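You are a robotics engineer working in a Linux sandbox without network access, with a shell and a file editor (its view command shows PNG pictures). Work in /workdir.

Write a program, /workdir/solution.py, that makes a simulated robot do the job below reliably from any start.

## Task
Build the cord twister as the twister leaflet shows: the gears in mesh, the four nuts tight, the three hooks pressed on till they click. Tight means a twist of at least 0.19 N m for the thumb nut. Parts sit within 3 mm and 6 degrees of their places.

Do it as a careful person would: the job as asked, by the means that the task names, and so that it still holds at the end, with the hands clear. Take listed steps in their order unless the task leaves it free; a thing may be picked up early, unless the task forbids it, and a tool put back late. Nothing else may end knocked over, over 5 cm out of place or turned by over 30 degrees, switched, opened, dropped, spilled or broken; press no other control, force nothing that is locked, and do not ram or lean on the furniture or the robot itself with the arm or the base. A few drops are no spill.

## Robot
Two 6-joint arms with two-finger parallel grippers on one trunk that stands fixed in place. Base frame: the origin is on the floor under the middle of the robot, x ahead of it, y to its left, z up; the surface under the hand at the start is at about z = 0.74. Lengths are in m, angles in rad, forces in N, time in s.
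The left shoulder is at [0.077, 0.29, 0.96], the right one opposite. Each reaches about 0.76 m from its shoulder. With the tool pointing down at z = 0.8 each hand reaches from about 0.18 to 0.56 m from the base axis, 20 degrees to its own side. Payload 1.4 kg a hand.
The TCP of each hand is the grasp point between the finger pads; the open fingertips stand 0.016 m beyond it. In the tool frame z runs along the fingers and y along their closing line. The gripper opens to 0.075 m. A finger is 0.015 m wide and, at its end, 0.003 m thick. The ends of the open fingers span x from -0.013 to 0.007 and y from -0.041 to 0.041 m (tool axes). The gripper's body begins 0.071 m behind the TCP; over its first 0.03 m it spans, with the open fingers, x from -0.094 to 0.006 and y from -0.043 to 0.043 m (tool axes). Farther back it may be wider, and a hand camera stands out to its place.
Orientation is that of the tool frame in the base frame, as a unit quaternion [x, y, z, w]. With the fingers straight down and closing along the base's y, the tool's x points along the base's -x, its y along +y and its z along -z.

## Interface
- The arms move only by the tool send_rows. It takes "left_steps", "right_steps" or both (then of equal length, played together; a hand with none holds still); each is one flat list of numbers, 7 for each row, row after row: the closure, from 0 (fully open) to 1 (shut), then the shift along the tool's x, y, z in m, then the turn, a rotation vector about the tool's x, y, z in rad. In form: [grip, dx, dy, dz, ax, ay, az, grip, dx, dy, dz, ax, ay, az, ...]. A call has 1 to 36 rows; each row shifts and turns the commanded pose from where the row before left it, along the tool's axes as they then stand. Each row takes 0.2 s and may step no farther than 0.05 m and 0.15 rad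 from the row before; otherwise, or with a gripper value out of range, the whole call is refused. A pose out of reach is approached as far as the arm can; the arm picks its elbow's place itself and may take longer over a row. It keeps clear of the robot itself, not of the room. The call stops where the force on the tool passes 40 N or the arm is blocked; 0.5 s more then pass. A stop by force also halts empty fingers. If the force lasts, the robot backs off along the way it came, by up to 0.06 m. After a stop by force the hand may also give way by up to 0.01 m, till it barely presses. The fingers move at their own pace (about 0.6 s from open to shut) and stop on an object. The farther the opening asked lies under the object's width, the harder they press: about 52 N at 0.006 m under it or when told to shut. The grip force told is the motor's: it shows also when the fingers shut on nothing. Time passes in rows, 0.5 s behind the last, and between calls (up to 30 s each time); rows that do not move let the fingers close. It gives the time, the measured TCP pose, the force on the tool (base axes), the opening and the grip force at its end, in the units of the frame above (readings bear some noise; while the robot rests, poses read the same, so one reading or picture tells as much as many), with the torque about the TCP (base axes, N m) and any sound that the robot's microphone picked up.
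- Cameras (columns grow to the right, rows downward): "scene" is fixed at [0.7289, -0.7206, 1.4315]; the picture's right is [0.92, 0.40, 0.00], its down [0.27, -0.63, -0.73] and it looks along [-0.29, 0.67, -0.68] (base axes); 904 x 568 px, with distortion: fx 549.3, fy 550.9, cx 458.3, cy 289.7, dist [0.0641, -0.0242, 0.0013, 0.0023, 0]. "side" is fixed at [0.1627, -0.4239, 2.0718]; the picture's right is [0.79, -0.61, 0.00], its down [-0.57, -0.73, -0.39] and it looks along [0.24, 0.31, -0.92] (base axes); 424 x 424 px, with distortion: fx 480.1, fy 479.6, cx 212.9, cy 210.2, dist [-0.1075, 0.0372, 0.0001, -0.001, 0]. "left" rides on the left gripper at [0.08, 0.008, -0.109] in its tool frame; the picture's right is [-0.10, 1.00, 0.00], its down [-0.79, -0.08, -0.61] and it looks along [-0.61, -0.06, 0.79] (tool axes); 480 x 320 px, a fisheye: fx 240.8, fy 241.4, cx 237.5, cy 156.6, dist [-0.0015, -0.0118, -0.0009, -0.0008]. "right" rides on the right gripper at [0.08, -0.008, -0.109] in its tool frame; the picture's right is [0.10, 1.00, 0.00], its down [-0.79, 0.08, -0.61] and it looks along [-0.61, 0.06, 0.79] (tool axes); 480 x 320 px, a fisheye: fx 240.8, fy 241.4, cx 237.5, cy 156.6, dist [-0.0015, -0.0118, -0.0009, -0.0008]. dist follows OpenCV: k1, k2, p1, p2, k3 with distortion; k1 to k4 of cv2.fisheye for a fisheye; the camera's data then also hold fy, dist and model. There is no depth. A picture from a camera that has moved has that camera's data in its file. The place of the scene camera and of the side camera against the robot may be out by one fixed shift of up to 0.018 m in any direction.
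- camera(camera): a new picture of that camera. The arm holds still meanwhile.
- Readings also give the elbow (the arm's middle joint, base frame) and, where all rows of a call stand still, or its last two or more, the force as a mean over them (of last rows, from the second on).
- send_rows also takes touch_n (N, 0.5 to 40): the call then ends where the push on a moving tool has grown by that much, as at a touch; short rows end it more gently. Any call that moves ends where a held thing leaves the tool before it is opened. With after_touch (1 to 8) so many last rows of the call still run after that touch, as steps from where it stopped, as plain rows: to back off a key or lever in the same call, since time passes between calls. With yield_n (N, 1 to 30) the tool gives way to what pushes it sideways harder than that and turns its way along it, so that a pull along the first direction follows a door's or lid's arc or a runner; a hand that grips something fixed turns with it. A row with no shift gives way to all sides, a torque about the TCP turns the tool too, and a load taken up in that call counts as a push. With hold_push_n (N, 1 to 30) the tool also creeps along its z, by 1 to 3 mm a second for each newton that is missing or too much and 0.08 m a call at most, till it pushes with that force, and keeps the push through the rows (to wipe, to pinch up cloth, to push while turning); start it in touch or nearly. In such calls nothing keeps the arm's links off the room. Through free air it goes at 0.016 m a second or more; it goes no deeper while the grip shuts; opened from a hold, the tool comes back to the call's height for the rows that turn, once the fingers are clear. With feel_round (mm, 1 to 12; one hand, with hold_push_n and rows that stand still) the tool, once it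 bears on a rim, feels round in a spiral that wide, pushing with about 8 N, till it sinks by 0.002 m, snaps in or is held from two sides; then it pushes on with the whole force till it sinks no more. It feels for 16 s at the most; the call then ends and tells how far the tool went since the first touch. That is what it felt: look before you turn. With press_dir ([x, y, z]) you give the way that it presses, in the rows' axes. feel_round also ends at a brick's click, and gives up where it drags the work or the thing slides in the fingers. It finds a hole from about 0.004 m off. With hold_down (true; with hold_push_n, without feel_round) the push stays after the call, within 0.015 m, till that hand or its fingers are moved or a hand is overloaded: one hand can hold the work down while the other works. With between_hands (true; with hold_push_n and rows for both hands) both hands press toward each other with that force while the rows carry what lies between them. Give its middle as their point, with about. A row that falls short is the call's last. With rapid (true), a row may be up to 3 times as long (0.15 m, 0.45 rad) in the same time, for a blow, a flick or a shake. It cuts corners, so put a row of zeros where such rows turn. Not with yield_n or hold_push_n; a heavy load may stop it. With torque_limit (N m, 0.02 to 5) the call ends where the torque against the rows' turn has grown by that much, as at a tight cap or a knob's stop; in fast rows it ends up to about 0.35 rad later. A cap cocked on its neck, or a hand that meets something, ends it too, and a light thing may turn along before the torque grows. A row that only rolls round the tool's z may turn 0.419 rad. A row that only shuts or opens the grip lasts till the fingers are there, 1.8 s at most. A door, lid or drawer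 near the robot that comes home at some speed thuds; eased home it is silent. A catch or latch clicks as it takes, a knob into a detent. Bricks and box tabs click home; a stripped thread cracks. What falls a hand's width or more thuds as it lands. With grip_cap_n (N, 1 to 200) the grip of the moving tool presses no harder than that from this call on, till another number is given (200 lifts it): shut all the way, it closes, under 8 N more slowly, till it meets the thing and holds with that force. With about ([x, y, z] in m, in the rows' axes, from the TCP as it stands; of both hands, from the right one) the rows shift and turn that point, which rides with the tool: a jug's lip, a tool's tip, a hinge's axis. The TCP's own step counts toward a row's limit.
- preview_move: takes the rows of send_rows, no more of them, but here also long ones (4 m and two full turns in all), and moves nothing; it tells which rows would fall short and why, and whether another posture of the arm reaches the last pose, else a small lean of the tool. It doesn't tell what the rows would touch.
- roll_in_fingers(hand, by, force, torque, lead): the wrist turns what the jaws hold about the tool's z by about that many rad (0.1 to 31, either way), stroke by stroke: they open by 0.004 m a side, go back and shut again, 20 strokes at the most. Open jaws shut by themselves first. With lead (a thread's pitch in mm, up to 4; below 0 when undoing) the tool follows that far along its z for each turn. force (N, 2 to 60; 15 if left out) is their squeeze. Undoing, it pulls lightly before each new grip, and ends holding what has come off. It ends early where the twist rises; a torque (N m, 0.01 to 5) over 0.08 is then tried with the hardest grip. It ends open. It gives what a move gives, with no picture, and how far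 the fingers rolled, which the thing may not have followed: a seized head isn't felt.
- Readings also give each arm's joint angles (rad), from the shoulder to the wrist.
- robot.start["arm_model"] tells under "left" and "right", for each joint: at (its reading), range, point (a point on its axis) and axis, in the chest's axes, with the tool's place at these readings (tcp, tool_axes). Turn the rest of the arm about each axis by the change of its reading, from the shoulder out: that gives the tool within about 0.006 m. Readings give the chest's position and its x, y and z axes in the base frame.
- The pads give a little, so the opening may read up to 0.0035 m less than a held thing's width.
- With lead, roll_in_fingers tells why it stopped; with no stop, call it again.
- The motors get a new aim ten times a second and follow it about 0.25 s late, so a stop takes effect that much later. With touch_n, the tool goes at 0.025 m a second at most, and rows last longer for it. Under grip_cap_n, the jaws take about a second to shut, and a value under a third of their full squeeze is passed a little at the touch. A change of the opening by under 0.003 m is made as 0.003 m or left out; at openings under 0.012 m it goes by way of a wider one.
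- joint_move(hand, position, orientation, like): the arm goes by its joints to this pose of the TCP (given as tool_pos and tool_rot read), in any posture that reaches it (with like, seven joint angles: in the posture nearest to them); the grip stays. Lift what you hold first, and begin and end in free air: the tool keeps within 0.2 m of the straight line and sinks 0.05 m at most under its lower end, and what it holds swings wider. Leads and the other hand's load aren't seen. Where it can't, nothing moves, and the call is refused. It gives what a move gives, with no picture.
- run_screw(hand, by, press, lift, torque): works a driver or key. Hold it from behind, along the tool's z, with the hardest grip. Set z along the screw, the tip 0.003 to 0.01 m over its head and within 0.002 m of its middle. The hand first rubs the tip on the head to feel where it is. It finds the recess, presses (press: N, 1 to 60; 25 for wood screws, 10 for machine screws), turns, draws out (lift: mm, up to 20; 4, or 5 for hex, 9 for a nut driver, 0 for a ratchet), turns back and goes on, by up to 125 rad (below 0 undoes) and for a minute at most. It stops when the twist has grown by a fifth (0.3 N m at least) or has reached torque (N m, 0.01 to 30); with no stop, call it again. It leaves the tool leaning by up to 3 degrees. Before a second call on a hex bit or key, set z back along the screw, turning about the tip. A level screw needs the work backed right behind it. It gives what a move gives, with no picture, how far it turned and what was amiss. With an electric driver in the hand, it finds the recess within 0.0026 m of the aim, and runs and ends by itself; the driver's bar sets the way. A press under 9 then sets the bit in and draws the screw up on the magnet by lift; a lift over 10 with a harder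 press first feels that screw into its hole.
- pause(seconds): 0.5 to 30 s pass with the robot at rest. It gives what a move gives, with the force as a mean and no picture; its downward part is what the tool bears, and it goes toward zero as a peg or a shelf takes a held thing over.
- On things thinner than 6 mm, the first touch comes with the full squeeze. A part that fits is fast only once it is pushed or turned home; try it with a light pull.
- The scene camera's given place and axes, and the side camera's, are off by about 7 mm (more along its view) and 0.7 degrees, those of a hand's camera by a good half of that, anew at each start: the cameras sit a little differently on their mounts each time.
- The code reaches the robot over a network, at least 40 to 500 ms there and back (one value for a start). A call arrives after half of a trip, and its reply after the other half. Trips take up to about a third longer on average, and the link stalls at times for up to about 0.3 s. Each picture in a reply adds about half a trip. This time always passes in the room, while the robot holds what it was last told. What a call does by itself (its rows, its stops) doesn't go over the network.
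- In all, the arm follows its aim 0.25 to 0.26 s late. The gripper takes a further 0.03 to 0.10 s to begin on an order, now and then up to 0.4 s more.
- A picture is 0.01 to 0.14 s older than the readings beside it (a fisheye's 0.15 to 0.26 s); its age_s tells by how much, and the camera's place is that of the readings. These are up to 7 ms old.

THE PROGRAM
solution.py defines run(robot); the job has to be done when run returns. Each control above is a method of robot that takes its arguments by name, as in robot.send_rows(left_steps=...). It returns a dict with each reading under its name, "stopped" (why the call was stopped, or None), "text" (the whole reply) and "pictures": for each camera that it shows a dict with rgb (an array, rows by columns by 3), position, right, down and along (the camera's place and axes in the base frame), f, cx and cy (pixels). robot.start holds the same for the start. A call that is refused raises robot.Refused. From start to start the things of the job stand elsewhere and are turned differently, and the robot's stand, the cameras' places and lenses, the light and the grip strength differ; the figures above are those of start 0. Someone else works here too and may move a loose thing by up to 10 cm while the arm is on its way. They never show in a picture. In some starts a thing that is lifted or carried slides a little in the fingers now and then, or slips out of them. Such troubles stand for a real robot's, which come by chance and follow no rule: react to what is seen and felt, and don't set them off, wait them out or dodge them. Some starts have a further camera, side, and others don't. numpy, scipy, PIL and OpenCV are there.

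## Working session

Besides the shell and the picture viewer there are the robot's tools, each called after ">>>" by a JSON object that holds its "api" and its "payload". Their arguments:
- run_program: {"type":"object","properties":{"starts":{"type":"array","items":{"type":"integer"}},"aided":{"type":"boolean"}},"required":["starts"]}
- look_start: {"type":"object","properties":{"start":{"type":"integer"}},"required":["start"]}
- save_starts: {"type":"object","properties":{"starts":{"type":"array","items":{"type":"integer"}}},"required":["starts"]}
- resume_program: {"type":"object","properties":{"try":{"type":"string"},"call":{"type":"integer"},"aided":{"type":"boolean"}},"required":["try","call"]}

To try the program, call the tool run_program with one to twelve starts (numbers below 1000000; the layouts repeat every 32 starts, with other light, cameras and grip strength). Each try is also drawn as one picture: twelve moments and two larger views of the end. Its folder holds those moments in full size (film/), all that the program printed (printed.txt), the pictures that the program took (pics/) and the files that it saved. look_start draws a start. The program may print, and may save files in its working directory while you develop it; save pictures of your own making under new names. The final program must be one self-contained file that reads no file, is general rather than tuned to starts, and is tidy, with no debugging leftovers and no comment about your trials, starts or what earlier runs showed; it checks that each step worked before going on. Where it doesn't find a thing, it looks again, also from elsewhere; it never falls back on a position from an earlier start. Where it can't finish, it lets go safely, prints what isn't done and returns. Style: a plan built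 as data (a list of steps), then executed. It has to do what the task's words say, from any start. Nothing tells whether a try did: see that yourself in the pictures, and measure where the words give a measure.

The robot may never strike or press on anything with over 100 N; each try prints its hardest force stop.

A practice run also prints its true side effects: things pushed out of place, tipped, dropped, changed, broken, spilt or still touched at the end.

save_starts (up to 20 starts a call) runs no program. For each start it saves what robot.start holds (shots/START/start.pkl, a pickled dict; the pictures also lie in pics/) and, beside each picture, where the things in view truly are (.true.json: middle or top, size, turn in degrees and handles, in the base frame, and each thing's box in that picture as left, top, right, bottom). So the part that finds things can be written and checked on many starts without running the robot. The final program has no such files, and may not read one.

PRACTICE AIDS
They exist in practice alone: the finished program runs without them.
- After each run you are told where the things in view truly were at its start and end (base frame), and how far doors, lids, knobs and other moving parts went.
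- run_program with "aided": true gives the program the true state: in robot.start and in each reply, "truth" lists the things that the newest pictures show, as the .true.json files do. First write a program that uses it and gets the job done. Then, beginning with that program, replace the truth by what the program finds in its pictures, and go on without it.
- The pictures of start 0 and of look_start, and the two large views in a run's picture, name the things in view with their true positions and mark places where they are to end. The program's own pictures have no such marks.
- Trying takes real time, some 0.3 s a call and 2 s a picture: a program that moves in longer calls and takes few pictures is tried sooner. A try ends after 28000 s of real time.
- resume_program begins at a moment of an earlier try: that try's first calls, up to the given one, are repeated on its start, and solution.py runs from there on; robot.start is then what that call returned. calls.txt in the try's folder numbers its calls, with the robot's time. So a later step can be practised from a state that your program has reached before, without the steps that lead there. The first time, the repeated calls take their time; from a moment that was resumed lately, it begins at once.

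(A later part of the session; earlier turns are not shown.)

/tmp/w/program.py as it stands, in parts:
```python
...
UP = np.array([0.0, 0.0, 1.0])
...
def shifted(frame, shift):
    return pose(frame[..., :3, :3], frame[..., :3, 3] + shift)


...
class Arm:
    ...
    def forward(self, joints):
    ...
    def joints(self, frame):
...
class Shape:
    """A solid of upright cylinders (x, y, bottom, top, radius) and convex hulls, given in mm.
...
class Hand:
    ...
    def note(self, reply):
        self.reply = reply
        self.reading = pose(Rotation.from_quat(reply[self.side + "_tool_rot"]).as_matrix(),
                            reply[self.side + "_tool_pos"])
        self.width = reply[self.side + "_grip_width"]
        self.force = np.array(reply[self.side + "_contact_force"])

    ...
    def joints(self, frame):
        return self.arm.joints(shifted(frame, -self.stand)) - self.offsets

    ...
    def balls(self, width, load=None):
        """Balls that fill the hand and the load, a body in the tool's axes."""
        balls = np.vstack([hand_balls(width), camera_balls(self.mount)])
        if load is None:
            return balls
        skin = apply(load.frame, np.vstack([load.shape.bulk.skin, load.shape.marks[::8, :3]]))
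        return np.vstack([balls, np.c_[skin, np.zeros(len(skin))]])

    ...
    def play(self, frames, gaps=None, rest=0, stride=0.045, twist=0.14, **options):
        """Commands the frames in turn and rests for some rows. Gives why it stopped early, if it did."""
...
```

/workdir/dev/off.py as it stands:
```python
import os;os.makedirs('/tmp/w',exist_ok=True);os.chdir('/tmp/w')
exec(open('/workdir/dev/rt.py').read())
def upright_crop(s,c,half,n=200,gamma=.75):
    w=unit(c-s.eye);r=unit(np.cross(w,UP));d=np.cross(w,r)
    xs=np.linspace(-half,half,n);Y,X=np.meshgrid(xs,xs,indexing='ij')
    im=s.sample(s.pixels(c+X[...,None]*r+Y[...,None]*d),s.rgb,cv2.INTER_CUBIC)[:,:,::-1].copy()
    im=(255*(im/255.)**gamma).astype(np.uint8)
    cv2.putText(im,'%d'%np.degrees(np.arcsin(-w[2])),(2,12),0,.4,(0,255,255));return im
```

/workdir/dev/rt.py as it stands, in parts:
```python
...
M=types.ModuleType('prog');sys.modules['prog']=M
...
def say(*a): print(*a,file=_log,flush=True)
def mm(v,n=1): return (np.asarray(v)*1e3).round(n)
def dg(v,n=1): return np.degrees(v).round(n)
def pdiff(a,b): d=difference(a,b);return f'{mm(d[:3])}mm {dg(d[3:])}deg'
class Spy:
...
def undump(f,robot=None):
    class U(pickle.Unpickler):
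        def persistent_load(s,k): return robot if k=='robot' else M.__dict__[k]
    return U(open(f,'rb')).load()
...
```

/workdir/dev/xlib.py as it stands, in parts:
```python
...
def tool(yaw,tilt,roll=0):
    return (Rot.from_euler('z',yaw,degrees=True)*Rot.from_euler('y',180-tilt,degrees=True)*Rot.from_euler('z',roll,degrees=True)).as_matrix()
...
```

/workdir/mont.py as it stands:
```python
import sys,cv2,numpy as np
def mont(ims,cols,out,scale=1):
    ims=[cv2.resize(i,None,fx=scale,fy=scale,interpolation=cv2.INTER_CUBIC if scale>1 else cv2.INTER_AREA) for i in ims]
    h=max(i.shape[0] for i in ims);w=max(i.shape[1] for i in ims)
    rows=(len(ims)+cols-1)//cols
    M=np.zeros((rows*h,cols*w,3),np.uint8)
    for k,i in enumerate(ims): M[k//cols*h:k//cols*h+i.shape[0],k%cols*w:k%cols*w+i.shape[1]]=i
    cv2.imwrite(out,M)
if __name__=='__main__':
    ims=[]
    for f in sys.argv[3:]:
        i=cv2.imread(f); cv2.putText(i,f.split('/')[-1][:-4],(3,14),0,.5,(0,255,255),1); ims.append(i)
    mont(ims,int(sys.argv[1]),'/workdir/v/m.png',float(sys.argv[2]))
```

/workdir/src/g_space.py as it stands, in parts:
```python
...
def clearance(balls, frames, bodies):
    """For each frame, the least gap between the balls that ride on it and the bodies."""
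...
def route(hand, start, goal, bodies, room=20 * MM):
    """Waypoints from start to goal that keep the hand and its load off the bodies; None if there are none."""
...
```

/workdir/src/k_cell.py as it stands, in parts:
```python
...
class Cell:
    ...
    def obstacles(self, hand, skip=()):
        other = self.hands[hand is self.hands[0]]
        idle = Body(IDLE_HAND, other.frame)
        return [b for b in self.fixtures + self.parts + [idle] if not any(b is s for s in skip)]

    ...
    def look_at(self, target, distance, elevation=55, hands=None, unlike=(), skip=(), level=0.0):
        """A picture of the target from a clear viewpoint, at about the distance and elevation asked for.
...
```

>>> {"api": "run_program", "payload": {"starts": [26,27,2,8,18,23,29,21], "aided": true}}

```text
start 26: the program crashed; ended at 76 s after 47 calls; force stops 0; side effects: none; picture: runs/022_start26/film.png
truly, at the start (base frame, m): drive gear middle [0.423, 0.074, 0.775], turned -144.0 degrees; small gear middle [0.615, 0.29, 0.8], turned -90.0 degrees; small gear middle [0.555, 0.29, 0.8], turned -90.0 degrees; small gear middle [0.495, 0.29, 0.8], turned -90.0 degrees; spacer middle [0.588, 0.005, 0.766], turned 126.0 degrees; spacer middle [0.461, 0.143, 0.766], turned -163.0 degrees; spacer middle [0.537, -0.183, 0.766], turned 91.0 degrees; spacer middle [0.441, -0.089, 0.766], turned -87.0 degrees; gear cover middle [0.672, -0.107, 0.775], turned -90.0 degrees; thumb nut middle [0.452, 0.005, 0.755], turned 86.0 degrees; thumb nut middle [0.488, -0.043, 0.755], turned -19.0 degrees; thumb nut middle [0.483, -0.261, 0.747], turned 107.0 degrees; thumb nut middle [0.607, -0.192, 0.755], turned 108.0 degrees; strand hook middle [0.436, 0.277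, 0.756], turned 106.0 degrees; strand hook middle [0.582, 0.251, 0.757], turned 145.0 degrees; strand hook middle [0.457, 0.221, 0.756], turned -152.0 degrees
truly, at the end (base frame, m): drive gear middle [0.423, 0.074, 0.775], turned -144.0 degrees; small gear middle [0.615, 0.29, 0.8], turned -90.0 degrees; small gear middle [0.555, 0.29, 0.8], turned -90.0 degrees; small gear middle [0.495, 0.29, 0.8], turned -90.0 degrees; spacer middle [0.588, 0.005, 0.766], turned 126.0 degrees; spacer middle [0.461, 0.143, 0.766], turned -163.0 degrees; spacer middle [0.537, -0.183, 0.766], turned 91.0 degrees; spacer middle [0.441, -0.089, 0.766], turned -87.0 degrees; gear cover middle [0.672, -0.107, 0.775], turned -90.0 degrees; thumb nut middle [0.452, 0.005, 0.755], turned 86.0 degrees; thumb nut middle [0.488, -0.043, 0.755], turned -19.0 degrees; thumb nut middle [0.483, -0.261, 0.747], turned 107.0 degrees; thumb nut middle [0.607, -0.192, 0.755], turned 108.0 degrees; strand hook middle [0.436, 0.277, 0.756], turned 106.0 degrees; strand hook middle [0.582, 0.251, 0.757], turned 145.0 degrees; strand hook middle [0.457, 0.221, 0.756], turned -152.0 degrees
Traceback (most recent call last):
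  File "solution.py", line 6, in run
    cell.find_station()
    ~~~~~~~~~~~~~~~~~^^
  File "/workdir/runs/022_start26/program.py", line 1133, in find_station
    views = [self.base_views(hand) for hand in self.hands[::-1]][::-1]
             ~~~~~~~~~~~~~~~^^^^^^
  File "/workdir/runs/022_start26/program.py", line 1159, in base_views
    raise Trouble(f"the {hand.side} camera does not make out the base")
prog.Trouble: the left camera does not make out the base

start 27: the program crashed; ended at 59 s after 34 calls; force stops 0; side effects: none; picture: runs/022_start27/film.png
truly, at the start (base frame, m): drive gear middle [0.377, 0.158, 0.775], turned 0.0 degrees; small gear middle [0.565, 0.19, 0.8], turned -90.0 degrees; small gear middle [0.505, 0.19, 0.8], turned -90.0 degrees; small gear middle [0.445, 0.19, 0.8], turned -90.0 degrees; spacer middle [0.736, -0.047, 0.748], turned -93.0 degrees; spacer middle [0.437, -0.1, 0.766], turned 2.0 degrees; spacer middle [0.583, -0.378, 0.758], turned 105.0 degrees; spacer middle [0.433, -0.373, 0.758], turned 49.0 degrees; gear cover middle [0.622, -0.207, 0.775], turned -90.0 degrees; thumb nut middle [0.392, -0.12, 0.755], turned 150.0 degrees; thumb nut middle [0.376, -0.048, 0.748], turned 70.0 degrees; thumb nut middle [0.714, -0.213, 0.755], turned 45.0 degrees; thumb nut middle [0.532, -0.38, 0.747], turned 174.0 degrees; strand hook middle [0.702, 0.201, 0.756], turned -175.0 degrees; strand hook middle [0.714, 0.063, 0.759], turned 140.0 degrees; strand hook middle [0.433, 0.263, 0.756], turned -126.0 degrees
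truly, at the end (base frame, m): drive gear middle [0.377, 0.158, 0.775], turned 0.0 degrees; small gear middle [0.565, 0.19, 0.8], turned -90.0 degrees; small gear middle [0.505, 0.19, 0.8], turned -90.0 degrees; small gear middle [0.445, 0.19, 0.8], turned -90.0 degrees; spacer middle [0.736, -0.047, 0.748], turned -93.0 degrees; spacer middle [0.437, -0.1, 0.766], turned 2.0 degrees; spacer middle [0.583, -0.378, 0.758], turned 105.0 degrees; spacer middle [0.433, -0.373, 0.758], turned 49.0 degrees; gear cover middle [0.622, -0.207, 0.775], turned -90.0 degrees; thumb nut middle [0.392, -0.12, 0.755], turned 150.0 degrees; thumb nut middle [0.376, -0.048, 0.748], turned 70.0 degrees; thumb nut middle [0.714, -0.213, 0.755], turned 45.0 degrees; thumb nut middle [0.532, -0.38, 0.747], turned 174.0 degrees; strand hook middle [0.702, 0.201, 0.756], turned -175.0 degrees; strand hook middle [0.714, 0.063, 0.759], turned 140.0 degrees; strand hook middle [0.433, 0.263, 0.756], turned -126.0 degrees
Traceback (most recent call last):
  File "solution.py", line 6, in run
    cell.find_station()
    ~~~~~~~~~~~~~~~~~^^
  File "/workdir/runs/022_start27/program.py", line 1133, in find_station
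    views = [self.base_views(hand) for hand in self.hands[::-1]][::-1]
             ~~~~~~~~~~~~~~~^^^^^^
  File "/workdir/runs/022_start27/program.py", line 1153, in base_views
    for k in sorted(chosen[:count], key=lambda k: joints[k, 5]) + chosen[count:]:
             ~~~~~~^^^^^^^^^^^^^^^^^^^^^^^^^^^^^^^^^^^^^^^^^^^^
  File "/workdir/runs/022_start27/program.py", line 1153, in <lambda>
    for k in sorted(chosen[:count], key=lambda k: joints[k, 5]) + chosen[count:]:
                                                  ~~~~~~^^^^^^
IndexError: index 0 is out of bounds for axis 0 with size 0

start 2: the program ran to its end; ended at 210 s after 129 calls; force stops 1, the hardest at 40 N; side effects: none; picture: runs/022_start2/film.png
truly, at the start (base frame, m): drive gear middle [0.358, 0.41, 0.783], turned -159.0 degrees; small gear middle [0.515, 0.34, 0.8], turned -90.0 degrees; small gear middle [0.455, 0.34, 0.8], turned -90.0 degrees; small gear middle [0.395, 0.34, 0.8], turned -90.0 degrees; spacer middle [0.362, 0.088, 0.766], turned 86.0 degrees; spacer middle [0.437, 0.277, 0.766], turned -49.0 degrees; spacer middle [0.403, -0.228, 0.758], turned -2.0 degrees; spacer middle [0.575, -0.158, 0.766], turned -61.0 degrees; gear cover middle [0.572, -0.057, 0.775], turned -90.0 degrees; thumb nut middle [0.565, 0.042, 0.755], turned 170.0 degrees; thumb nut middle [0.427, 0.067, 0.755], turned 86.0 degrees; thumb nut middle [0.359, -0.235, 0.747], turned -170.0 degrees; thumb nut middle [0.511, -0.168, 0.751], turned 61.0 degrees; strand hook middle [0.389, 0.134, 0.756], turned -145.0 degrees; strand hook middle [0.414, 0.388, 0.756], turned -8.0 degrees; strand hook middle [0.593, 0.502, 0.748], turned 90.0 degrees
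truly, at the end (base frame, m): drive gear middle [0.358, 0.41, 0.783], turned -159.0 degrees; small gear middle [0.515, 0.34, 0.8], turned -90.0 degrees; small gear middle [0.455, 0.34, 0.8], turned -90.0 degrees; small gear middle [0.395, 0.34, 0.8], turned -90.0 degrees; spacer middle [0.362, 0.088, 0.766], turned 86.0 degrees; spacer middle [0.437, 0.277, 0.766], turned -49.0 degrees; spacer middle [0.403, -0.228, 0.758], turned -2.0 degrees; spacer middle [0.575, -0.158, 0.766], turned -61.0 degrees; gear cover middle [0.508, -0.048, 0.775], turned -90.0 degrees; thumb nut middle [0.565, 0.042, 0.755], turned 170.0 degrees; thumb nut middle [0.427, 0.067, 0.755], turned 86.0 degrees; thumb nut middle [0.359, -0.235, 0.747], turned -170.0 degrees; thumb nut middle [0.511, -0.168, 0.751], turned 61.0 degrees; strand hook middle [0.389, 0.134, 0.756], turned -145.0 degrees; strand hook middle [0.414, 0.388, 0.756], turned -8.0 degrees; strand hook middle [0.593, 0.502, 0.748], turned 90.0 degrees
[536.6 165.7 777.9] 0.1 [array([2.4, 2. , 0.4]), array([-2.4, -2. ,  0.5])] 89 58

start 8: the program ran to its end; ended at 205 s after 126 calls; force stops 0; side effects: none; picture: runs/022_start8/film.png
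truly, at the start (base frame, m): drive gear middle [0.378, 0.437, 0.783], turned -73.0 degrees; small gear middle [0.515, 0.29, 0.8], turned -90.0 degrees; small gear middle [0.455, 0.29, 0.8], turned -90.0 degrees; small gear middle [0.395, 0.29, 0.8], turned -90.0 degrees; spacer middle [0.434, -0.07, 0.766], turned 82.0 degrees; spacer middle [0.354, 0.111, 0.766], turned 176.0 degrees; spacer middle [0.579, -0.26, 0.758], turned 156.0 degrees; spacer middle [0.47, -0.228, 0.748], turned 3.0 degrees; gear cover middle [0.572, -0.107, 0.775], turned -90.0 degrees; thumb nut middle [0.326, 0.069, 0.75], turned -140.0 degrees; thumb nut middle [0.349, -0.048, 0.755], turned 149.0 degrees; thumb nut middle [0.413, -0.252, 0.747], turned -100.0 degrees; thumb nut middle [0.427, -0.167, 0.755], turned 25.0 degrees; strand hook middle [0.575, 0.433, 0.756], turned -122.0 degrees; strand hook middle [0.461, 0.337, 0.756], turned 27.0 degrees; strand hook middle [0.517, 0.458, 0.75], turned 160.0 degrees
truly, at the end (base frame, m): drive gear middle [0.378, 0.437, 0.783], turned -73.0 degrees; small gear middle [0.515, 0.29, 0.8], turned -90.0 degrees; small gear middle [0.455, 0.29, 0.8], turned -90.0 degrees; small gear middle [0.395, 0.29, 0.8], turned -90.0 degrees; spacer middle [0.434, -0.07, 0.766], turned 82.0 degrees; spacer middle [0.354, 0.111, 0.766], turned 176.0 degrees; spacer middle [0.579, -0.26, 0.758], turned 156.0 degrees; spacer middle [0.47, -0.228, 0.748], turned 3.0 degrees; gear cover middle [0.572, -0.107, 0.775], turned -90.0 degrees; thumb nut middle [0.326, 0.069, 0.75], turned -140.0 degrees; thumb nut middle [0.349, -0.048, 0.755], turned 149.0 degrees; thumb nut middle [0.413, -0.252, 0.747], turned -100.0 degrees; thumb nut middle [0.427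, -0.167, 0.755], turned 25.0 degrees; strand hook middle [0.575, 0.433, 0.756], turned -122.0 degrees; strand hook middle [0.461, 0.337, 0.756], turned 27.0 degrees; strand hook middle [0.517, 0.458, 0.75], turned 160.0 degrees
[544.2 114.7 778. ] -0.1 [array([-5.2,  0.9,  0.1]), array([ 5.1, -0.9,  0.1])] 82 55

start 18: the program crashed; ended at 52 s after 34 calls; force stops 0; side effects: none; picture: runs/022_start18/film.png
truly, at the start (base frame, m): drive gear middle [0.575, 0.241, 0.771], turned -49.0 degrees; small gear middle [0.465, 0.19, 0.8], turned -90.0 degrees; small gear middle [0.405, 0.19, 0.8], turned -90.0 degrees; small gear middle [0.345, 0.19, 0.8], turned -90.0 degrees; spacer middle [0.386, 0.14, 0.766], turned -140.0 degrees; spacer middle [0.272, -0.126, 0.758], turned 71.0 degrees; spacer middle [0.353, -0.233, 0.766], turned -176.0 degrees; spacer middle [0.34, -0.324, 0.758], turned 87.0 degrees; gear cover middle [0.522, -0.207, 0.775], turned -90.0 degrees; thumb nut middle [0.375, -0.09, 0.755], turned -64.0 degrees; thumb nut middle [0.613, -0.05, 0.755], turned 132.0 degrees; thumb nut middle [0.304, -0.228, 0.755], turned -94.0 degrees; thumb nut middle [0.462, -0.317, 0.751], turned -36.0 degrees; strand hook middle [0.324, 0.024, 0.756], turned -104.0 degrees; strand hook middle [0.566, 0.151, 0.756], turned -40.0 degrees; strand hook middle [0.332, 0.132, 0.756], turned 172.0 degrees
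truly, at the end (base frame, m): drive gear middle [0.575, 0.241, 0.771], turned -49.0 degrees; small gear middle [0.465, 0.19, 0.8], turned -90.0 degrees; small gear middle [0.405, 0.19, 0.8], turned -90.0 degrees; small gear middle [0.345, 0.19, 0.8], turned -90.0 degrees; spacer middle [0.386, 0.14, 0.766], turned -140.0 degrees; spacer middle [0.272, -0.126, 0.758], turned 71.0 degrees; spacer middle [0.353, -0.233, 0.766], turned -176.0 degrees; spacer middle [0.34, -0.324, 0.758], turned 87.0 degrees; gear cover middle [0.522, -0.207, 0.775], turned -90.0 degrees; thumb nut middle [0.375, -0.09, 0.755], turned -64.0 degrees; thumb nut middle [0.613, -0.05, 0.755], turned 132.0 degrees; thumb nut middle [0.304, -0.228, 0.755], turned -94.0 degrees; thumb nut middle [0.462, -0.317, 0.751], turned -36.0 degrees; strand hook middle [0.324, 0.024, 0.756], turned -104.0 degrees; strand hook middle [0.566, 0.151, 0.756], turned -40.0 degrees; strand hook middle [0.332, 0.132, 0.756], turned 172.0 degrees
Traceback (most recent call last):
  File "solution.py", line 6, in run
    cell.find_station()
    ~~~~~~~~~~~~~~~~~^^
  File "/workdir/runs/022_start18/program.py", line 1133, in find_station
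    views = [self.base_views(hand) for hand in self.hands[::-1]][::-1]
             ~~~~~~~~~~~~~~~^^^^^^
  File "/workdir/runs/022_start18/program.py", line 1153, in base_views
    for k in sorted(chosen[:count], key=lambda k: joints[k, 5]) + chosen[count:]:
             ~~~~~~^^^^^^^^^^^^^^^^^^^^^^^^^^^^^^^^^^^^^^^^^^^^
  File "/workdir/runs/022_start18/program.py", line 1153, in <lambda>
    for k in sorted(chosen[:count], key=lambda k: joints[k, 5]) + chosen[count:]:
                                                  ~~~~~~^^^^^^
IndexError: index 0 is out of bounds for axis 0 with size 0

start 23: the program crashed; ended at 56 s after 33 calls; force stops 0; side effects: none; picture: runs/022_start23/film.png
truly, at the start (base frame, m): drive gear middle [0.636, 0.264, 0.768], turned 114.0 degrees; small gear middle [0.465, 0.29, 0.8], turned -90.0 degrees; small gear middle [0.405, 0.29, 0.8], turned -90.0 degrees; small gear middle [0.345, 0.29, 0.8], turned -90.0 degrees; spacer middle [0.293, -0.055, 0.766], turned -153.0 degrees; spacer middle [0.623, 0.143, 0.758], turned -122.0 degrees; spacer middle [0.442, -0.273, 0.758], turned -48.0 degrees; spacer middle [0.383, -0.109, 0.766], turned 55.0 degrees; gear cover middle [0.522, -0.107, 0.775], turned -90.0 degrees; thumb nut middle [0.298, -0.008, 0.755], turned -45.0 degrees; thumb nut middle [0.408, -0.038, 0.755], turned 150.0 degrees; thumb nut middle [0.522, -0.201, 0.755], turned 105.0 degrees; thumb nut middle [0.568, -0.195, 0.755], turned -174.0 degrees; strand hook middle [0.509, 0.336, 0.756], turned -4.0 degrees; strand hook middle [0.291, 0.324, 0.756], turned 47.0 degrees; strand hook middle [0.537, 0.427, 0.756], turned 38.0 degrees
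truly, at the end (base frame, m): drive gear middle [0.636, 0.264, 0.768], turned 114.0 degrees; small gear middle [0.465, 0.29, 0.8], turned -90.0 degrees; small gear middle [0.405, 0.29, 0.8], turned -90.0 degrees; small gear middle [0.345, 0.29, 0.8], turned -90.0 degrees; spacer middle [0.293, -0.055, 0.766], turned -153.0 degrees; spacer middle [0.623, 0.143, 0.758], turned -122.0 degrees; spacer middle [0.442, -0.273, 0.758], turned -48.0 degrees; spacer middle [0.383, -0.109, 0.766], turned 55.0 degrees; gear cover middle [0.522, -0.107, 0.775], turned -90.0 degrees; thumb nut middle [0.298, -0.008, 0.755], turned -45.0 degrees; thumb nut middle [0.408, -0.038, 0.755], turned 150.0 degrees; thumb nut middle [0.522, -0.201, 0.755], turned 105.0 degrees; thumb nut middle [0.568, -0.195, 0.755], turned -174.0 degrees; strand hook middle [0.509, 0.336, 0.756], turned -4.0 degrees; strand hook middle [0.291, 0.324, 0.756], turned 47.0 degrees; strand hook middle [0.537, 0.427, 0.756], turned 38.0 degrees
Traceback (most recent call last):
  File "solution.py", line 6, in run
    cell.find_station()
    ~~~~~~~~~~~~~~~~~^^
  File "/workdir/runs/022_start23/program.py", line 1133, in find_station
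    views = [self.base_views(hand) for hand in self.hands[::-1]][::-1]
             ~~~~~~~~~~~~~~~^^^^^^
  File "/workdir/runs/022_start23/program.py", line 1153, in base_views
    for k in sorted(chosen[:count], key=lambda k: joints[k, 5]) + chosen[count:]:
             ~~~~~~^^^^^^^^^^^^^^^^^^^^^^^^^^^^^^^^^^^^^^^^^^^^
  File "/workdir/runs/022_start23/program.py", line 1153, in <lambda>
    for k in sorted(chosen[:count], key=lambda k: joints[k, 5]) + chosen[count:]:
                                                  ~~~~~~^^^^^^
IndexError: index 0 is out of bounds for axis 0 with size 0

start 29: the program ran to its end; ended at 207 s after 126 calls; force stops 0; side effects: none; picture: runs/022_start29/film.png
truly, at the start (base frame, m): drive gear middle [0.494, 0.389, 0.767], turned 110.0 degrees; small gear middle [0.465, 0.24, 0.8], turned -90.0 degrees; small gear middle [0.405, 0.24, 0.8], turned -90.0 degrees; small gear middle [0.345, 0.24, 0.8], turned -90.0 degrees; spacer middle [0.63, -0.114, 0.758], turned -10.0 degrees; spacer middle [0.597, 0.13, 0.766], turned -168.0 degrees; spacer middle [0.365, -0.257, 0.766], turned 169.0 degrees; spacer middle [0.483, -0.283, 0.748], turned -5.0 degrees; gear cover middle [0.522, -0.157, 0.775], turned -90.0 degrees; thumb nut middle [0.307, 0.21, 0.755], turned 101.0 degrees; thumb nut middle [0.308, 0.03, 0.755], turned 117.0 degrees; thumb nut middle [0.506, -0.335, 0.747], turned 108.0 degrees; thumb nut middle [0.524, -0.251, 0.755], turned -140.0 degrees; strand hook middle [0.398, 0.199, 0.756], turned -82.0 degrees; strand hook middle [0.514, 0.199, 0.756], turned -106.0 degrees; strand hook middle [0.56, 0.45, 0.749], turned -87.0 degrees
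truly, at the end (base frame, m): drive gear middle [0.494, 0.389, 0.767], turned 110.0 degrees; small gear middle [0.465, 0.24, 0.8], turned -90.0 degrees; small gear middle [0.405, 0.24, 0.8], turned -90.0 degrees; small gear middle [0.345, 0.24, 0.8], turned -90.0 degrees; spacer middle [0.63, -0.114, 0.758], turned -10.0 degrees; spacer middle [0.597, 0.13, 0.766], turned -168.0 degrees; spacer middle [0.365, -0.257, 0.766], turned 169.0 degrees; spacer middle [0.483, -0.283, 0.748], turned -5.0 degrees; gear cover middle [0.522, -0.157, 0.775], turned -90.0 degrees; thumb nut middle [0.307, 0.21, 0.755], turned 101.0 degrees; thumb nut middle [0.308, 0.03, 0.755], turned 117.0 degrees; thumb nut middle [0.506, -0.335, 0.747], turned 108.0 degrees; thumb nut middle [0.524, -0.251, 0.755], turned -140.0 degrees; strand hook middle [0.398, 0.199, 0.756], turned -82.0 degrees; strand hook middle [0.514, 0.199, 0.756], turned -106.0 degrees; strand hook middle [0.56, 0.45, 0.749], turned -87.0 degrees
[497.   63.7 778. ] 0.3 [array([-1. , -0.7,  0.3]), array([ 0.9,  0.7, -0.1])] 78 60

start 21: the program ran to its end; ended at 251 s after 126 calls; force stops 0; side effects: none; picture: runs/022_start21/film.png
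truly, at the start (base frame, m): drive gear middle [0.412, 0.215, 0.783], turned 71.0 degrees; small gear middle [0.565, 0.29, 0.8], turned -90.0 degrees; small gear middle [0.505, 0.29, 0.8], turned -90.0 degrees; small gear middle [0.445, 0.29, 0.8], turned -90.0 degrees; spacer middle [0.367, 0.154, 0.748], turned -90.0 degrees; spacer middle [0.423, 0.046, 0.766], turned -33.0 degrees; spacer middle [0.367, -0.103, 0.748], turned -92.0 degrees; spacer middle [0.407, -0.161, 0.766], turned 47.0 degrees; gear cover middle [0.622, -0.107, 0.775], turned -90.0 degrees; thumb nut middle [0.714, 0.12, 0.755], turned -24.0 degrees; thumb nut middle [0.373, 0.107, 0.752], turned 62.0 degrees; thumb nut middle [0.623, -0.282, 0.747], turned 83.0 degrees; thumb nut middle [0.571, -0.223, 0.747], turned -37.0 degrees; strand hook middle [0.703, 0.356, 0.756], turned -153.0 degrees; strand hook middle [0.583, 0.223, 0.756], turned 11.0 degrees; strand hook middle [0.38, 0.276, 0.756], turned 54.0 degrees
truly, at the end (base frame, m): drive gear middle [0.412, 0.215, 0.783], turned 71.0 degrees; small gear middle [0.565, 0.29, 0.8], turned -90.0 degrees; small gear middle [0.505, 0.29, 0.8], turned -90.0 degrees; small gear middle [0.445, 0.29, 0.8], turned -90.0 degrees; spacer middle [0.367, 0.154, 0.748], turned -90.0 degrees; spacer middle [0.423, 0.046, 0.766], turned -33.0 degrees; spacer middle [0.367, -0.103, 0.748], turned -92.0 degrees; spacer middle [0.407, -0.161, 0.766], turned 47.0 degrees; gear cover middle [0.622, -0.107, 0.775], turned -90.0 degrees; thumb nut middle [0.714, 0.12, 0.755], turned -24.0 degrees; thumb nut middle [0.373, 0.107, 0.752], turned 62.0 degrees; thumb nut middle [0.623, -0.282, 0.747], turned 83.0 degrees; thumb nut middle [0.571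, -0.223, 0.747], turned -37.0 degrees; strand hook middle [0.703, 0.356, 0.756], turned -153.0 degrees; strand hook middle [0.583, 0.223, 0.756], turned 11.0 degrees; strand hook middle [0.38, 0.276, 0.756], turned 54.0 degrees
[597.8 119.7 778. ] 0.7 [array([ 8.5, -0.7, -0.5]), array([-8.5,  0.7,  0.5])] 81 71
```

```bash
cd /workdir && grep -n -B2 -A2 -i "stopped\|force" runs/022_start2/log.txt | cut -c1-330 | head -20; grep offs runs/022_start*/log.txt; for s in 26 27 18 23; do ls runs/022_start$s/pics | wc -l; done; ls runs/022_start26/pics | grep png | tr '\n' ' '; python3 mont.py 4 0.75 $(ls runs/022_start26/pics/*left.png | tail -8) $(ls runs/022_start18/pics/*left.png | tail -4)
```

```text
123-#122 t=198.8 send_rows l 14  p=[377.6 449.  862.6] F=[-0.6, 0.6, 0.2] T=[-0.04, 0.0, 0.02] w=75.0 g=0.0 
124-#123 camera left
125:#124 t=202.3 send_rows l 14  p=[617.3 472.8 799.2] F=[0.6, 0.1, -0.4] T=[0.02, -0.01, 0.0] w=75.0 g=0.1 stops so far: 1, the hardest at 40 N | stopped in row 13 (left hand): the force on the tool passed its limit at 40 N (the readings are from after the stop); the commanded pose is now the measured one
126:TROUBLE the left hand was stopped: stopped in row 13 (left hand): the force on the tool passed its limit at 40 N (the readings are from after the stop); the commanded pose is now the measured one
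127-#125 t=204.1 send_rows l 5  p=[624.3 460.7 819.5] F=[0.0, -0.7, -0.6] T=[0.03, -0.02, -0.01] w=75.0 g=0.1 stops so far: 1, the hardest at 40 N
128-#126 camera left
runs/022_start2/log.txt:offs [array([ 0.3, -0.4,  0.7,  1.5, -0.1, -2.8]), array([-0.2,  0.9, -1.2,  1.8,  0.1, -0. ])] [array([2.4, 2. , 0.4]), array([-2.4, -2. ,  0.5])]
runs/022_start21/log.txt:offs [array([ 0.1, -0.4,  0.4,  0.6,  1.6,  0.6]), array([ 0.4,  0.2, -0.7, -3.2,  0.2, -2.3])] [array([ 8.5, -0.7, -0.5]), array([-8.5,  0.7,  0.5])]
runs/022_start29/log.txt:offs [array([ 0.1, -0.4,  0.3, -1.7,  0.6, -1. ]), array([-0.1,  0.1,  0.2, -1.5, -0. , -5.6])] [array([-1. , -0.7,  0.3]), array([ 0.9,  0.7, -0.1])]
runs/022_start8/log.txt:offs [array([-0. , -0.2, -0. , -1.7,  0.4,  0.2]), array([-0.3,  0.5, -0.2,  1. ,  0.6, -4. ])] [array([-5.2,  0.9,  0.1]), array([ 5.1, -0.9,  0.1])]
52
40
40
40
000_left.png 000_right.png 000_scene.png 000_side.png 003_left.png 006_left.png 008_left.png 011_left.png 014_right.png 017_right.png 019_right.png 022_right.png 025_right.png 027_right.png 029_right.png 032_right.png 034_right.png 037_right.png 039_right.png 042_right.png 045_right.png 047_right.png 050_right.png 052_right.png 056_left.png 058_left.png 
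```

View /workdir/v/m.png

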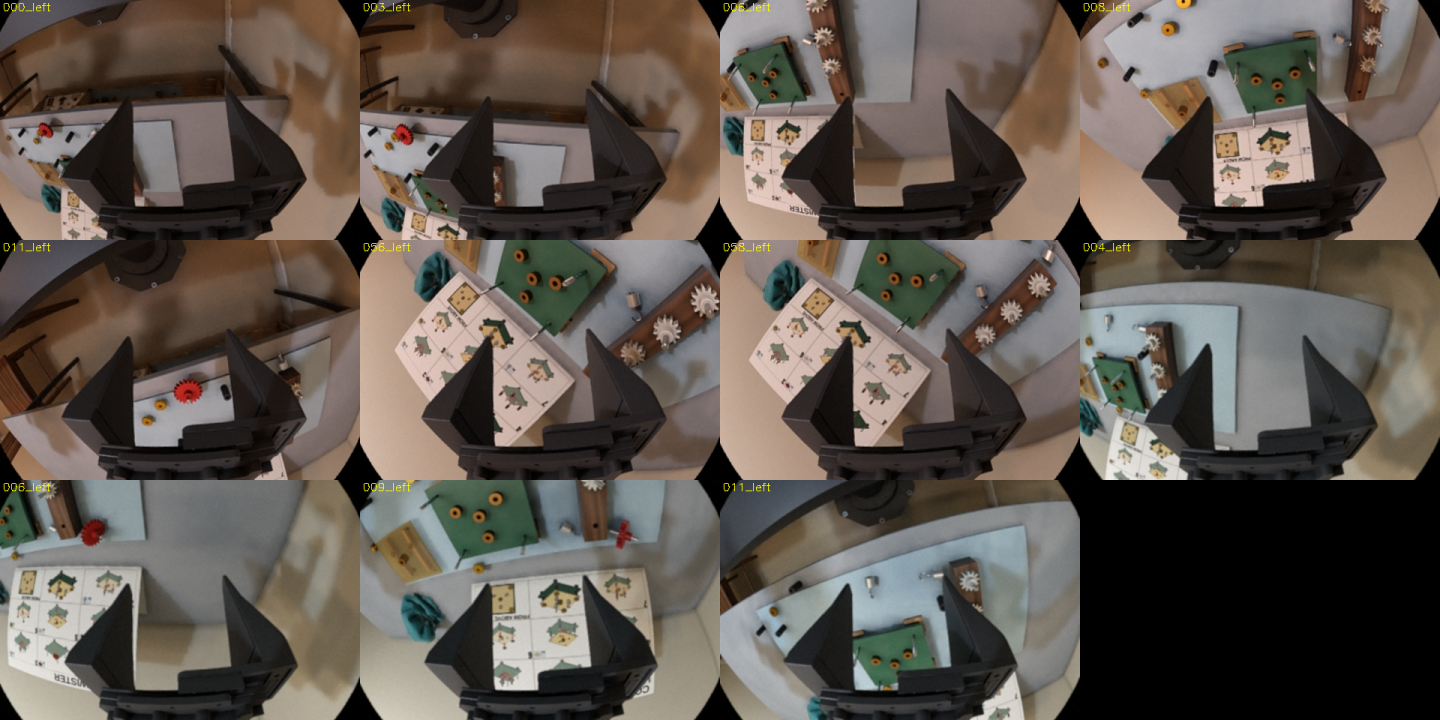

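```bash
cd /workdir && ls runs/022_start2/pics | grep png | tail -6 | tr '\n' ' '; ls runs/022_start2/film | tr '\n' ' '; python3 - <<'E'
import cv2,glob
from mont import mont
f=sorted(glob.glob('/workdir/runs/022_start2/pics/*left.png'))[-2:]
ims=[cv2.imread(x) for x in f]+[cv2.resize(cv2.imread(f'/workdir/shots/{i}/pics/'+[x.split('/')[-1] for x in glob.glob(f'/workdir/shots/{i}/pics/*{c}.png')][0]),(480,320) if c=='scene' else (320,320)) for i,c in((2,'scene'),(2,'side'),(16,'scene'),(16,'side'))]
mont(ims,3,'/workdir/v/m.png')
E
```

```text
144_left.png 146_left.png 148_left.png 151_left.png 154_left.png 157_scene.png 00_0s.png 01_16s.png 02_26s.png 03_45s.png 04_62s.png 05_80s.png 06_92s.png 07_112s.png 08_137s.png 09_165s.png 10_188s.png 11_210s.png 
```

View /workdir/v/m.png

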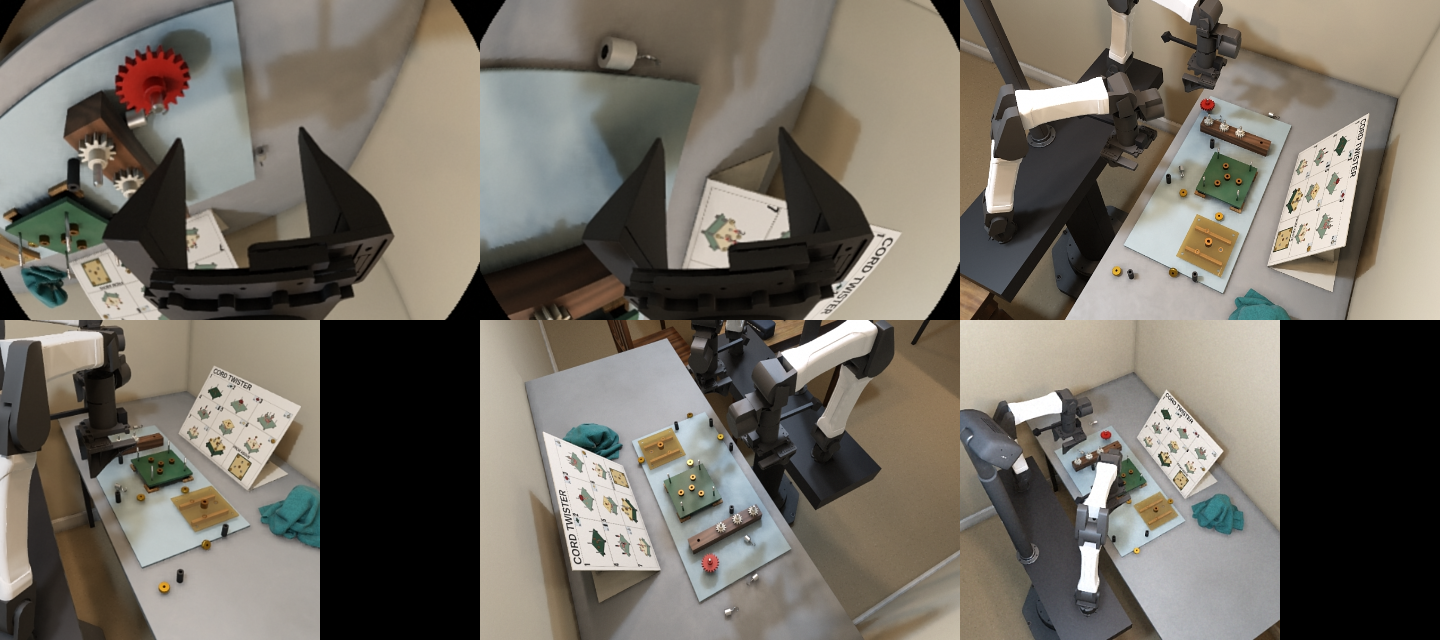

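```bash
cd /workdir && sed -n 122,128p runs/022_start2/calls.txt | cut -c1-300; ls runs/022_start2; cat > dev/t27.py <<'E'
exec(open('/workdir/dev/off.py').read())
M.BLOB=Shape([(0,0,-10,32,22)]);M.BIG=Shape([(0,0,-45,45,42)])
cell=undump('/workdir/runs/022_start2/cp_cal.pkl');t,s=cell.close[-1];h=cell.hands[0]
print(t,len(s));s=s[0];print(s.tool,dg(h.joints(s.tool)),mm(s.eye))
prev=cell.close[-2][1][-1];print(mm(prev.tool[:3,3]),dg(h.joints(prev.tool)))
h.command=h.reading=prev.reading;cell.look_from=lambda hand,frame:frame
F=cell.look_at(np.array(t['centre']),.16,skip=cell.parts[-12:]);print(F,dg(h.joints(F)),mm((F@h.mount)[:3,3]),mm(h.arm.forward(h.joints(F))[:3,3]))
for b in cell.obstacles(h):
    c=clearance(h.balls(OPENING),F[None],[b])[0]
    if c<.05: print(mm(b.middle),mm(c))
E
python3 dev/t27.py
```

```text
122 198.8 s send_rows
123 198.9 s camera
124 202.3 s send_rows
125 204.1 s send_rows
126 204.3 s camera
127 208.1 s send_rows
128 209.2 s send_rows
calls.txt
cp_cal.pkl
film
film.png
log.txt
pics
printed.txt
program.py
solution.py
{'name': 'strand hook', 'centre': [0.593, 0.502, 0.748], 'size': [0.019, 0.018, 0.042], 'yaw': 90.0, 'tilt': 90, 'foot_top_z': [0.737, 0.759]} 1
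[[-0.4551  0.5329  0.7134  0.6184]
 [ 0.8809  0.3866  0.2732  0.4645]
 [-0.1302  0.7527 -0.6453  0.8127]
 [ 0.      0.      0.      1.    ]] [  9.4  48.3  95.5 -14.9   8.7  75.7] [504.2 511.5 878. ]
[369.9 447.7 858.2] [ 16.8   8.2 128.   15.4  10.7  27.3]
[[-0.4533  0.5304  0.7163  0.616 ]
 [ 0.8814  0.3867  0.2714  0.4631]
 [-0.133   0.7544 -0.6428  0.8143]
 [ 0.      0.      0.      1.    ]] [  9.3  47.6  96.6 -15.5   8.6  75.6] [501.6 510.4 879.1] [622.5 460.4 821.1]
[914.1 166.6 690.9] 33.3
[496.6 164.6 732.9] 25.3
[492.2 337.6 767.4] 19.2
[515. 340. 800.] 45.9
[592.9 502.  759. ] 23.3
```

```bash
cd /workdir && cat > solution.py <<'E'
exec(open('/workdir/dev/rt.py').read())
BLOB=Shape([(0,0,-10,32,22)]);BIG=Shape([(0,0,-45,45,42)]);M.BLOB=BLOB;M.BIG=BIG
def run(robot):
    robot=Spy(robot,122);cell=undump('/workdir/runs/022_start2/cp_cal.pkl',robot);h=cell.hands[0]
    h.note(robot.start);h.command=h.reading;t,s=cell.close[-1]
    cell.look_from=lambda hand,frame:frame
    F=cell.look_at(np.array(t['centre']),.16,skip=cell.parts[-12:])
    path=route(h,h.aim,F,cell.obstacles(h))
    for f in path: say(mm(h.arm.forward(h.joints(f))[:3,3]),dg(h.joints(f)))
    for f in path:
        r=h.play([f],rest=1);say('   ',pdiff(h.frame,f))
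        if r: break
    robot.camera(camera='scene')
E
```

```text
(no output)
```

>>> {"api": "resume_program", "payload": {"try": "022_start2", "call": 122, "aided": true}}

```text
start 2: the program ran to its end; ended at 213 s after 13 calls; force stops 0; side effects: none; picture: runs/023_start2/film.png
truly, at the start (base frame, m): drive gear middle [0.358, 0.41, 0.783], turned -159.0 degrees; small gear middle [0.515, 0.34, 0.8], turned -90.0 degrees; small gear middle [0.455, 0.34, 0.8], turned -90.0 degrees; small gear middle [0.395, 0.34, 0.8], turned -90.0 degrees; spacer middle [0.362, 0.088, 0.766], turned 86.0 degrees; spacer middle [0.437, 0.277, 0.766], turned -49.0 degrees; spacer middle [0.403, -0.228, 0.758], turned -2.0 degrees; spacer middle [0.575, -0.158, 0.766], turned -61.0 degrees; gear cover middle [0.572, -0.057, 0.775], turned -90.0 degrees; thumb nut middle [0.565, 0.042, 0.755], turned 170.0 degrees; thumb nut middle [0.427, 0.067, 0.755], turned 86.0 degrees; thumb nut middle [0.359, -0.235, 0.747], turned -170.0 degrees; thumb nut middle [0.511, -0.168, 0.751], turned 61.0 degrees; strand hook middle [0.389, 0.134, 0.756], turned -145.0 degrees; strand hook middle [0.414, 0.388, 0.756], turned -8.0 degrees; strand hook middle [0.593, 0.502, 0.748], turned 90.0 degrees
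truly, at the end (base frame, m): drive gear middle [0.358, 0.41, 0.783], turned -159.0 degrees; small gear middle [0.515, 0.34, 0.8], turned -90.0 degrees; small gear middle [0.455, 0.34, 0.8], turned -90.0 degrees; small gear middle [0.395, 0.34, 0.8], turned -90.0 degrees; spacer middle [0.362, 0.088, 0.766], turned 86.0 degrees; spacer middle [0.437, 0.277, 0.766], turned -49.0 degrees; spacer middle [0.403, -0.228, 0.758], turned -2.0 degrees; spacer middle [0.575, -0.158, 0.766], turned -61.0 degrees; gear cover middle [0.508, -0.048, 0.775], turned -90.0 degrees; thumb nut middle [0.565, 0.042, 0.755], turned 170.0 degrees; thumb nut middle [0.427, 0.067, 0.755], turned 86.0 degrees; thumb nut middle [0.359, -0.235, 0.747], turned -170.0 degrees; thumb nut middle [0.511, -0.168, 0.751], turned 61.0 degrees; strand hook middle [0.389, 0.134, 0.756], turned -145.0 degrees; strand hook middle [0.414, 0.388, 0.756], turned -8.0 degrees; strand hook middle [0.593, 0.502, 0.748], turned 90.0 degrees
```

```bash
cd /workdir && cut -c1-200 runs/023_start2/log.txt
```

```text
[377.6 449.  875.1] [ 16.9   6.6 126.4  18.6  10.6  27.3]
[388.6 451.4 889.2] [ 16.5   6.6 123.2  20.7  10.5  29.4]
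[415.5 456.5 891.9] [ 15.7  10.  119.9  18.3  10.3  34.5]
[448.1 461.5 894.7] [ 14.8  14.2 115.7  15.3  10.1  40.7]
[481.9 465.2 897.1] [ 13.8  18.5 111.5  12.1   9.8  47.2]
[515.4 467.1 899.2] [ 12.7  22.9 107.2   9.    9.5  53.7]
[548.2 467.3 900.8] [ 11.7  27.2 102.9   5.9   9.3  60.1]
[580.2 465.6 902.1] [10.7 31.6 98.6  2.8  9.  66.6]
[611.1 462.2 903. ] [ 9.7 35.9 94.3 -0.4  8.7 73.1]
[622.5 460.4 877.2] [ 9.3 40.4 94.5 -6.2  8.6 75.6]
[622.5 460.4 842.7] [  9.3  44.6  96.1 -12.1   8.6  75.6]
[622.5 460.4 821.1] [  9.3  47.6  96.6 -15.5   8.6  75.6]
#123 t=200.6 send_rows l 2  p=[376.3 449.  873.1] F=[0.8, 0.2, -0.6] T=[0.0, -0.02, 0.01] w=75.0 g=0.1 
    [-1.4  0.  -2. ]mm [ 0.1  0.2 -0.1]deg
#124 t=201.7 send_rows l 2  p=[388.7 451.  887.5] F=[0.0, -0.4, 0.0] T=[-0.05, 0.0, 0.04] w=75.0 g=0.1 
    [ 0.  -0.3 -1.7]mm [0.3 0.1 0. ]deg
#125 t=202.8 send_rows l 2  p=[413.5 455.6 891.5] F=[-1.5, -0.4, 1.0] T=[-0.01, 0.01, 0.0] w=75.0 g=0.2 
    [-2.  -0.9 -0.4]mm [ 0.1 -0.  -0.1]deg
#126 t=203.9 send_rows l 2  p=[444.8 461.4 895.6] F=[-1.3, -1.1, -0.4] T=[0.01, -0.01, 0.03] w=75.0 g=0.0 
    [-3.3 -0.2  0.9]mm [0.3 0.1 0.2]deg
#127 t=204.9 send_rows l 2  p=[479.4 463.7 898.9] F=[-0.9, -0.3, 0.0] T=[-0.01, -0.01, 0.01] w=75.0 g=0.1 
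    [-2.5 -1.4  1.8]mm [0.2 0.  0.1]deg
#128 t=206.1 send_rows l 2  p=[511.5 467.4 899.9] F=[-2.1, -0.9, -0.2] T=[0.01, -0.03, 0.0] w=75.0 g=0.0 
    [-3.9  0.3  0.7]mm [ 0.4  0.  -0.1]deg
#129 t=207.3 send_rows l 2  p=[544.5 467.2 902.9] F=[-1.7, -0.6, 0.2] T=[0.0, 0.02, -0.02] w=75.0 g=0.1 
    [-3.7 -0.1  2. ]mm [0.3 0.1 0. ]deg
#130 t=208.3 send_rows l 2  p=[577.5 465.2 902.5] F=[-0.7, -0.2, -0.7] T=[0.01, 0.01, 0.01] w=75.0 g=0.0 
    [-2.7 -0.5  0.4]mm [0.1 0.  0.1]deg
#131 t=209.4 send_rows l 2  p=[608.1 462.5 904.3] F=[-1.9, -0.2, 0.1] T=[0.0, 0.0, -0.01] w=75.0 g=0.0 
    [-3.   0.3  1.2]mm [ 0.2  0.  -0.1]deg
#132 t=210.5 send_rows l 2  p=[619.1 461.6 877.6] F=[-2.2, -0.6, 0.2] T=[-0.02, 0.01, -0.01] w=75.0 g=0.0 
    [-3.4  1.1  0.4]mm [0.1 0.3 0.2]deg
#133 t=211.6 send_rows l 2  p=[620.  461.1 844.7] F=[0.5, -0.5, 0.4] T=[0.01, 0.0, 0.03] w=75.0 g=0.0 
    [-2.5  0.6  2. ]mm [0.  0.1 0.2]deg
#134 t=212.7 send_rows l 2  p=[620.3 460.7 822.2] F=[-0.4, 0.6, 0.9] T=[0.01, 0.01, 0.01] w=75.0 g=0.0 
    [-2.3  0.2  1.1]mm [0.  0.2 0.1]deg
#135 camera scene
```

```bash
cd /workdir && cat > solution.py <<'E'
exec(open('/workdir/dev/rt.py').read())
BLOB=Shape([(0,0,-10,32,22)]);BIG=Shape([(0,0,-45,45,42)]);M.BLOB=BLOB;M.BIG=BIG
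def run(robot):
    robot=Spy(robot,122);cell=undump('/workdir/runs/022_start2/cp_cal.pkl',robot);h=cell.hands[0]
    h.note(robot.start);h.command=h.reading;t,s=cell.close[-1];F0=h.frame
    cell.look_from=lambda hand,frame:frame
    rng=np.random.default_rng(0);c=[rng.normal(0,.003,3) for _ in range(12)][-1]
    F=cell.look_at(np.array(t['centre'])+c,.16,skip=[min(cell.parts,key=lambda b:np.linalg.norm(b.middle-t['centre']))])
    say(mm(F[:3,3]),dg(h.joints(F)))
    for up in (0,0,.03,0):
        path=route(h,h.aim,shifted(F,up*UP),cell.obstacles(h));say(mm(path[:,2,3],0))
        r=h.play(path,rest=3);say('   ',pdiff(h.frame,F))
        r=h.play(route(h,h.aim,F0,cell.obstacles(h)),rest=3)
E
```

```text
(no output)
```

>>> {"api": "resume_program", "payload": {"try": "022_start2", "call": 122, "aided": true}}

```text
start 2: the program ran to its end; ended at 229 s after 8 calls; force stops 0; side effects: none; picture: runs/024_start2/film.png
truly, at the start (base frame, m): drive gear middle [0.358, 0.41, 0.783], turned -159.0 degrees; small gear middle [0.515, 0.34, 0.8], turned -90.0 degrees; small gear middle [0.455, 0.34, 0.8], turned -90.0 degrees; small gear middle [0.395, 0.34, 0.8], turned -90.0 degrees; spacer middle [0.362, 0.088, 0.766], turned 86.0 degrees; spacer middle [0.437, 0.277, 0.766], turned -49.0 degrees; spacer middle [0.403, -0.228, 0.758], turned -2.0 degrees; spacer middle [0.575, -0.158, 0.766], turned -61.0 degrees; gear cover middle [0.572, -0.057, 0.775], turned -90.0 degrees; thumb nut middle [0.565, 0.042, 0.755], turned 170.0 degrees; thumb nut middle [0.427, 0.067, 0.755], turned 86.0 degrees; thumb nut middle [0.359, -0.235, 0.747], turned -170.0 degrees; thumb nut middle [0.511, -0.168, 0.751], turned 61.0 degrees; strand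 hook middle [0.389, 0.134, 0.756], turned -145.0 degrees; strand hook middle [0.414, 0.388, 0.756], turned -8.0 degrees; strand hook middle [0.593, 0.502, 0.748], turned 90.0 degrees
truly, at the end (base frame, m): drive gear middle [0.358, 0.41, 0.783], turned -159.0 degrees; small gear middle [0.515, 0.34, 0.8], turned -90.0 degrees; small gear middle [0.455, 0.34, 0.8], turned -90.0 degrees; small gear middle [0.395, 0.34, 0.8], turned -90.0 degrees; spacer middle [0.362, 0.088, 0.766], turned 86.0 degrees; spacer middle [0.437, 0.277, 0.766], turned -49.0 degrees; spacer middle [0.403, -0.228, 0.758], turned -2.0 degrees; spacer middle [0.575, -0.158, 0.766], turned -61.0 degrees; gear cover middle [0.508, -0.048, 0.775], turned -90.0 degrees; thumb nut middle [0.565, 0.042, 0.755], turned 170.0 degrees; thumb nut middle [0.427, 0.067, 0.755], turned 86.0 degrees; thumb nut middle [0.359, -0.235, 0.747], turned -170.0 degrees; thumb nut middle [0.511, -0.168, 0.751], turned 61.0 degrees; strand hook middle [0.389, 0.134, 0.756], turned -145.0 degrees; strand hook middle [0.414, 0.388, 0.756], turned -8.0 degrees; strand hook middle [0.593, 0.502, 0.748], turned 90.0 degrees
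```

```bash
cd /workdir && cut -c1-250 runs/024_start2/log.txt
```

```text
[617.6 463.8 815.4] [  9.4  47.7  96.  -15.1   8.6  75.6]
[871. 885. 887. 890. 892. 894. 895. 896. 896. 872. 837. 815.]
#123 t=203.2 send_rows l 15  p=[623.3 460.  821. ] F=[-0.3, 0.0, 0.5] T=[0.0, 0.01, 0.01] w=75.0 g=0.0 
    [-0.8 -1.1 -1.2]mm [0.2 0.  0. ]deg
#124 t=206.9 send_rows l 15  p=[376.  449.4 861.5] F=[0.4, 0.5, 0.4] T=[-0.01, -0.01, -0.01] w=75.0 g=0.1 
[871. 885. 887. 890. 892. 894. 895. 896. 896. 872. 837. 815.]
#125 t=210.7 send_rows l 15  p=[621.  460.  824.2] F=[0.4, 0.8, 0.7] T=[-0.01, 0.01, 0.0] w=75.0 g=0.0 
    [-3.1 -1.1  2. ]mm [ 0.2 -0.1 -0.1]deg
#126 t=214.4 send_rows l 15  p=[376.4 449.4 863.8] F=[0.0, -0.2, 0.8] T=[-0.01, 0.01, -0.01] w=75.0 g=0.1 
[871. 885. 887. 890. 892. 893. 895. 895. 896. 883. 845.]
#127 t=217.9 send_rows l 14  p=[623.  462.6 850.1] F=[-1.7, -0.4, 0.6] T=[0.02, 0.01, -0.01] w=75.0 g=0.0 
    [-1.1  1.5 27.8]mm [0.3 0.2 0.1]deg
#128 t=221.4 send_rows l 14  p=[375.5 447.3 863.7] F=[0.1, -0.4, -0.1] T=[-0.01, 0.05, -0.04] w=75.0 g=0.0 
[871. 885. 887. 890. 892. 894. 895. 896. 896. 872. 837. 815.]
#129 t=225.2 send_rows l 15  p=[622.2 460.8 821.6] F=[0.1, -0.2, 0.6] T=[0.0, 0.02, 0.04] w=75.0 g=0.2 
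    [-1.9 -0.3 -0.6]mm [0.2 0.  0. ]deg
#130 t=228.9 send_rows l 15  p=[376.7 448.8 863.4] F=[0.8, -0.5, 0.8] T=[-0.01, 0.0, -0.03] w=75.0 g=0.1 
```

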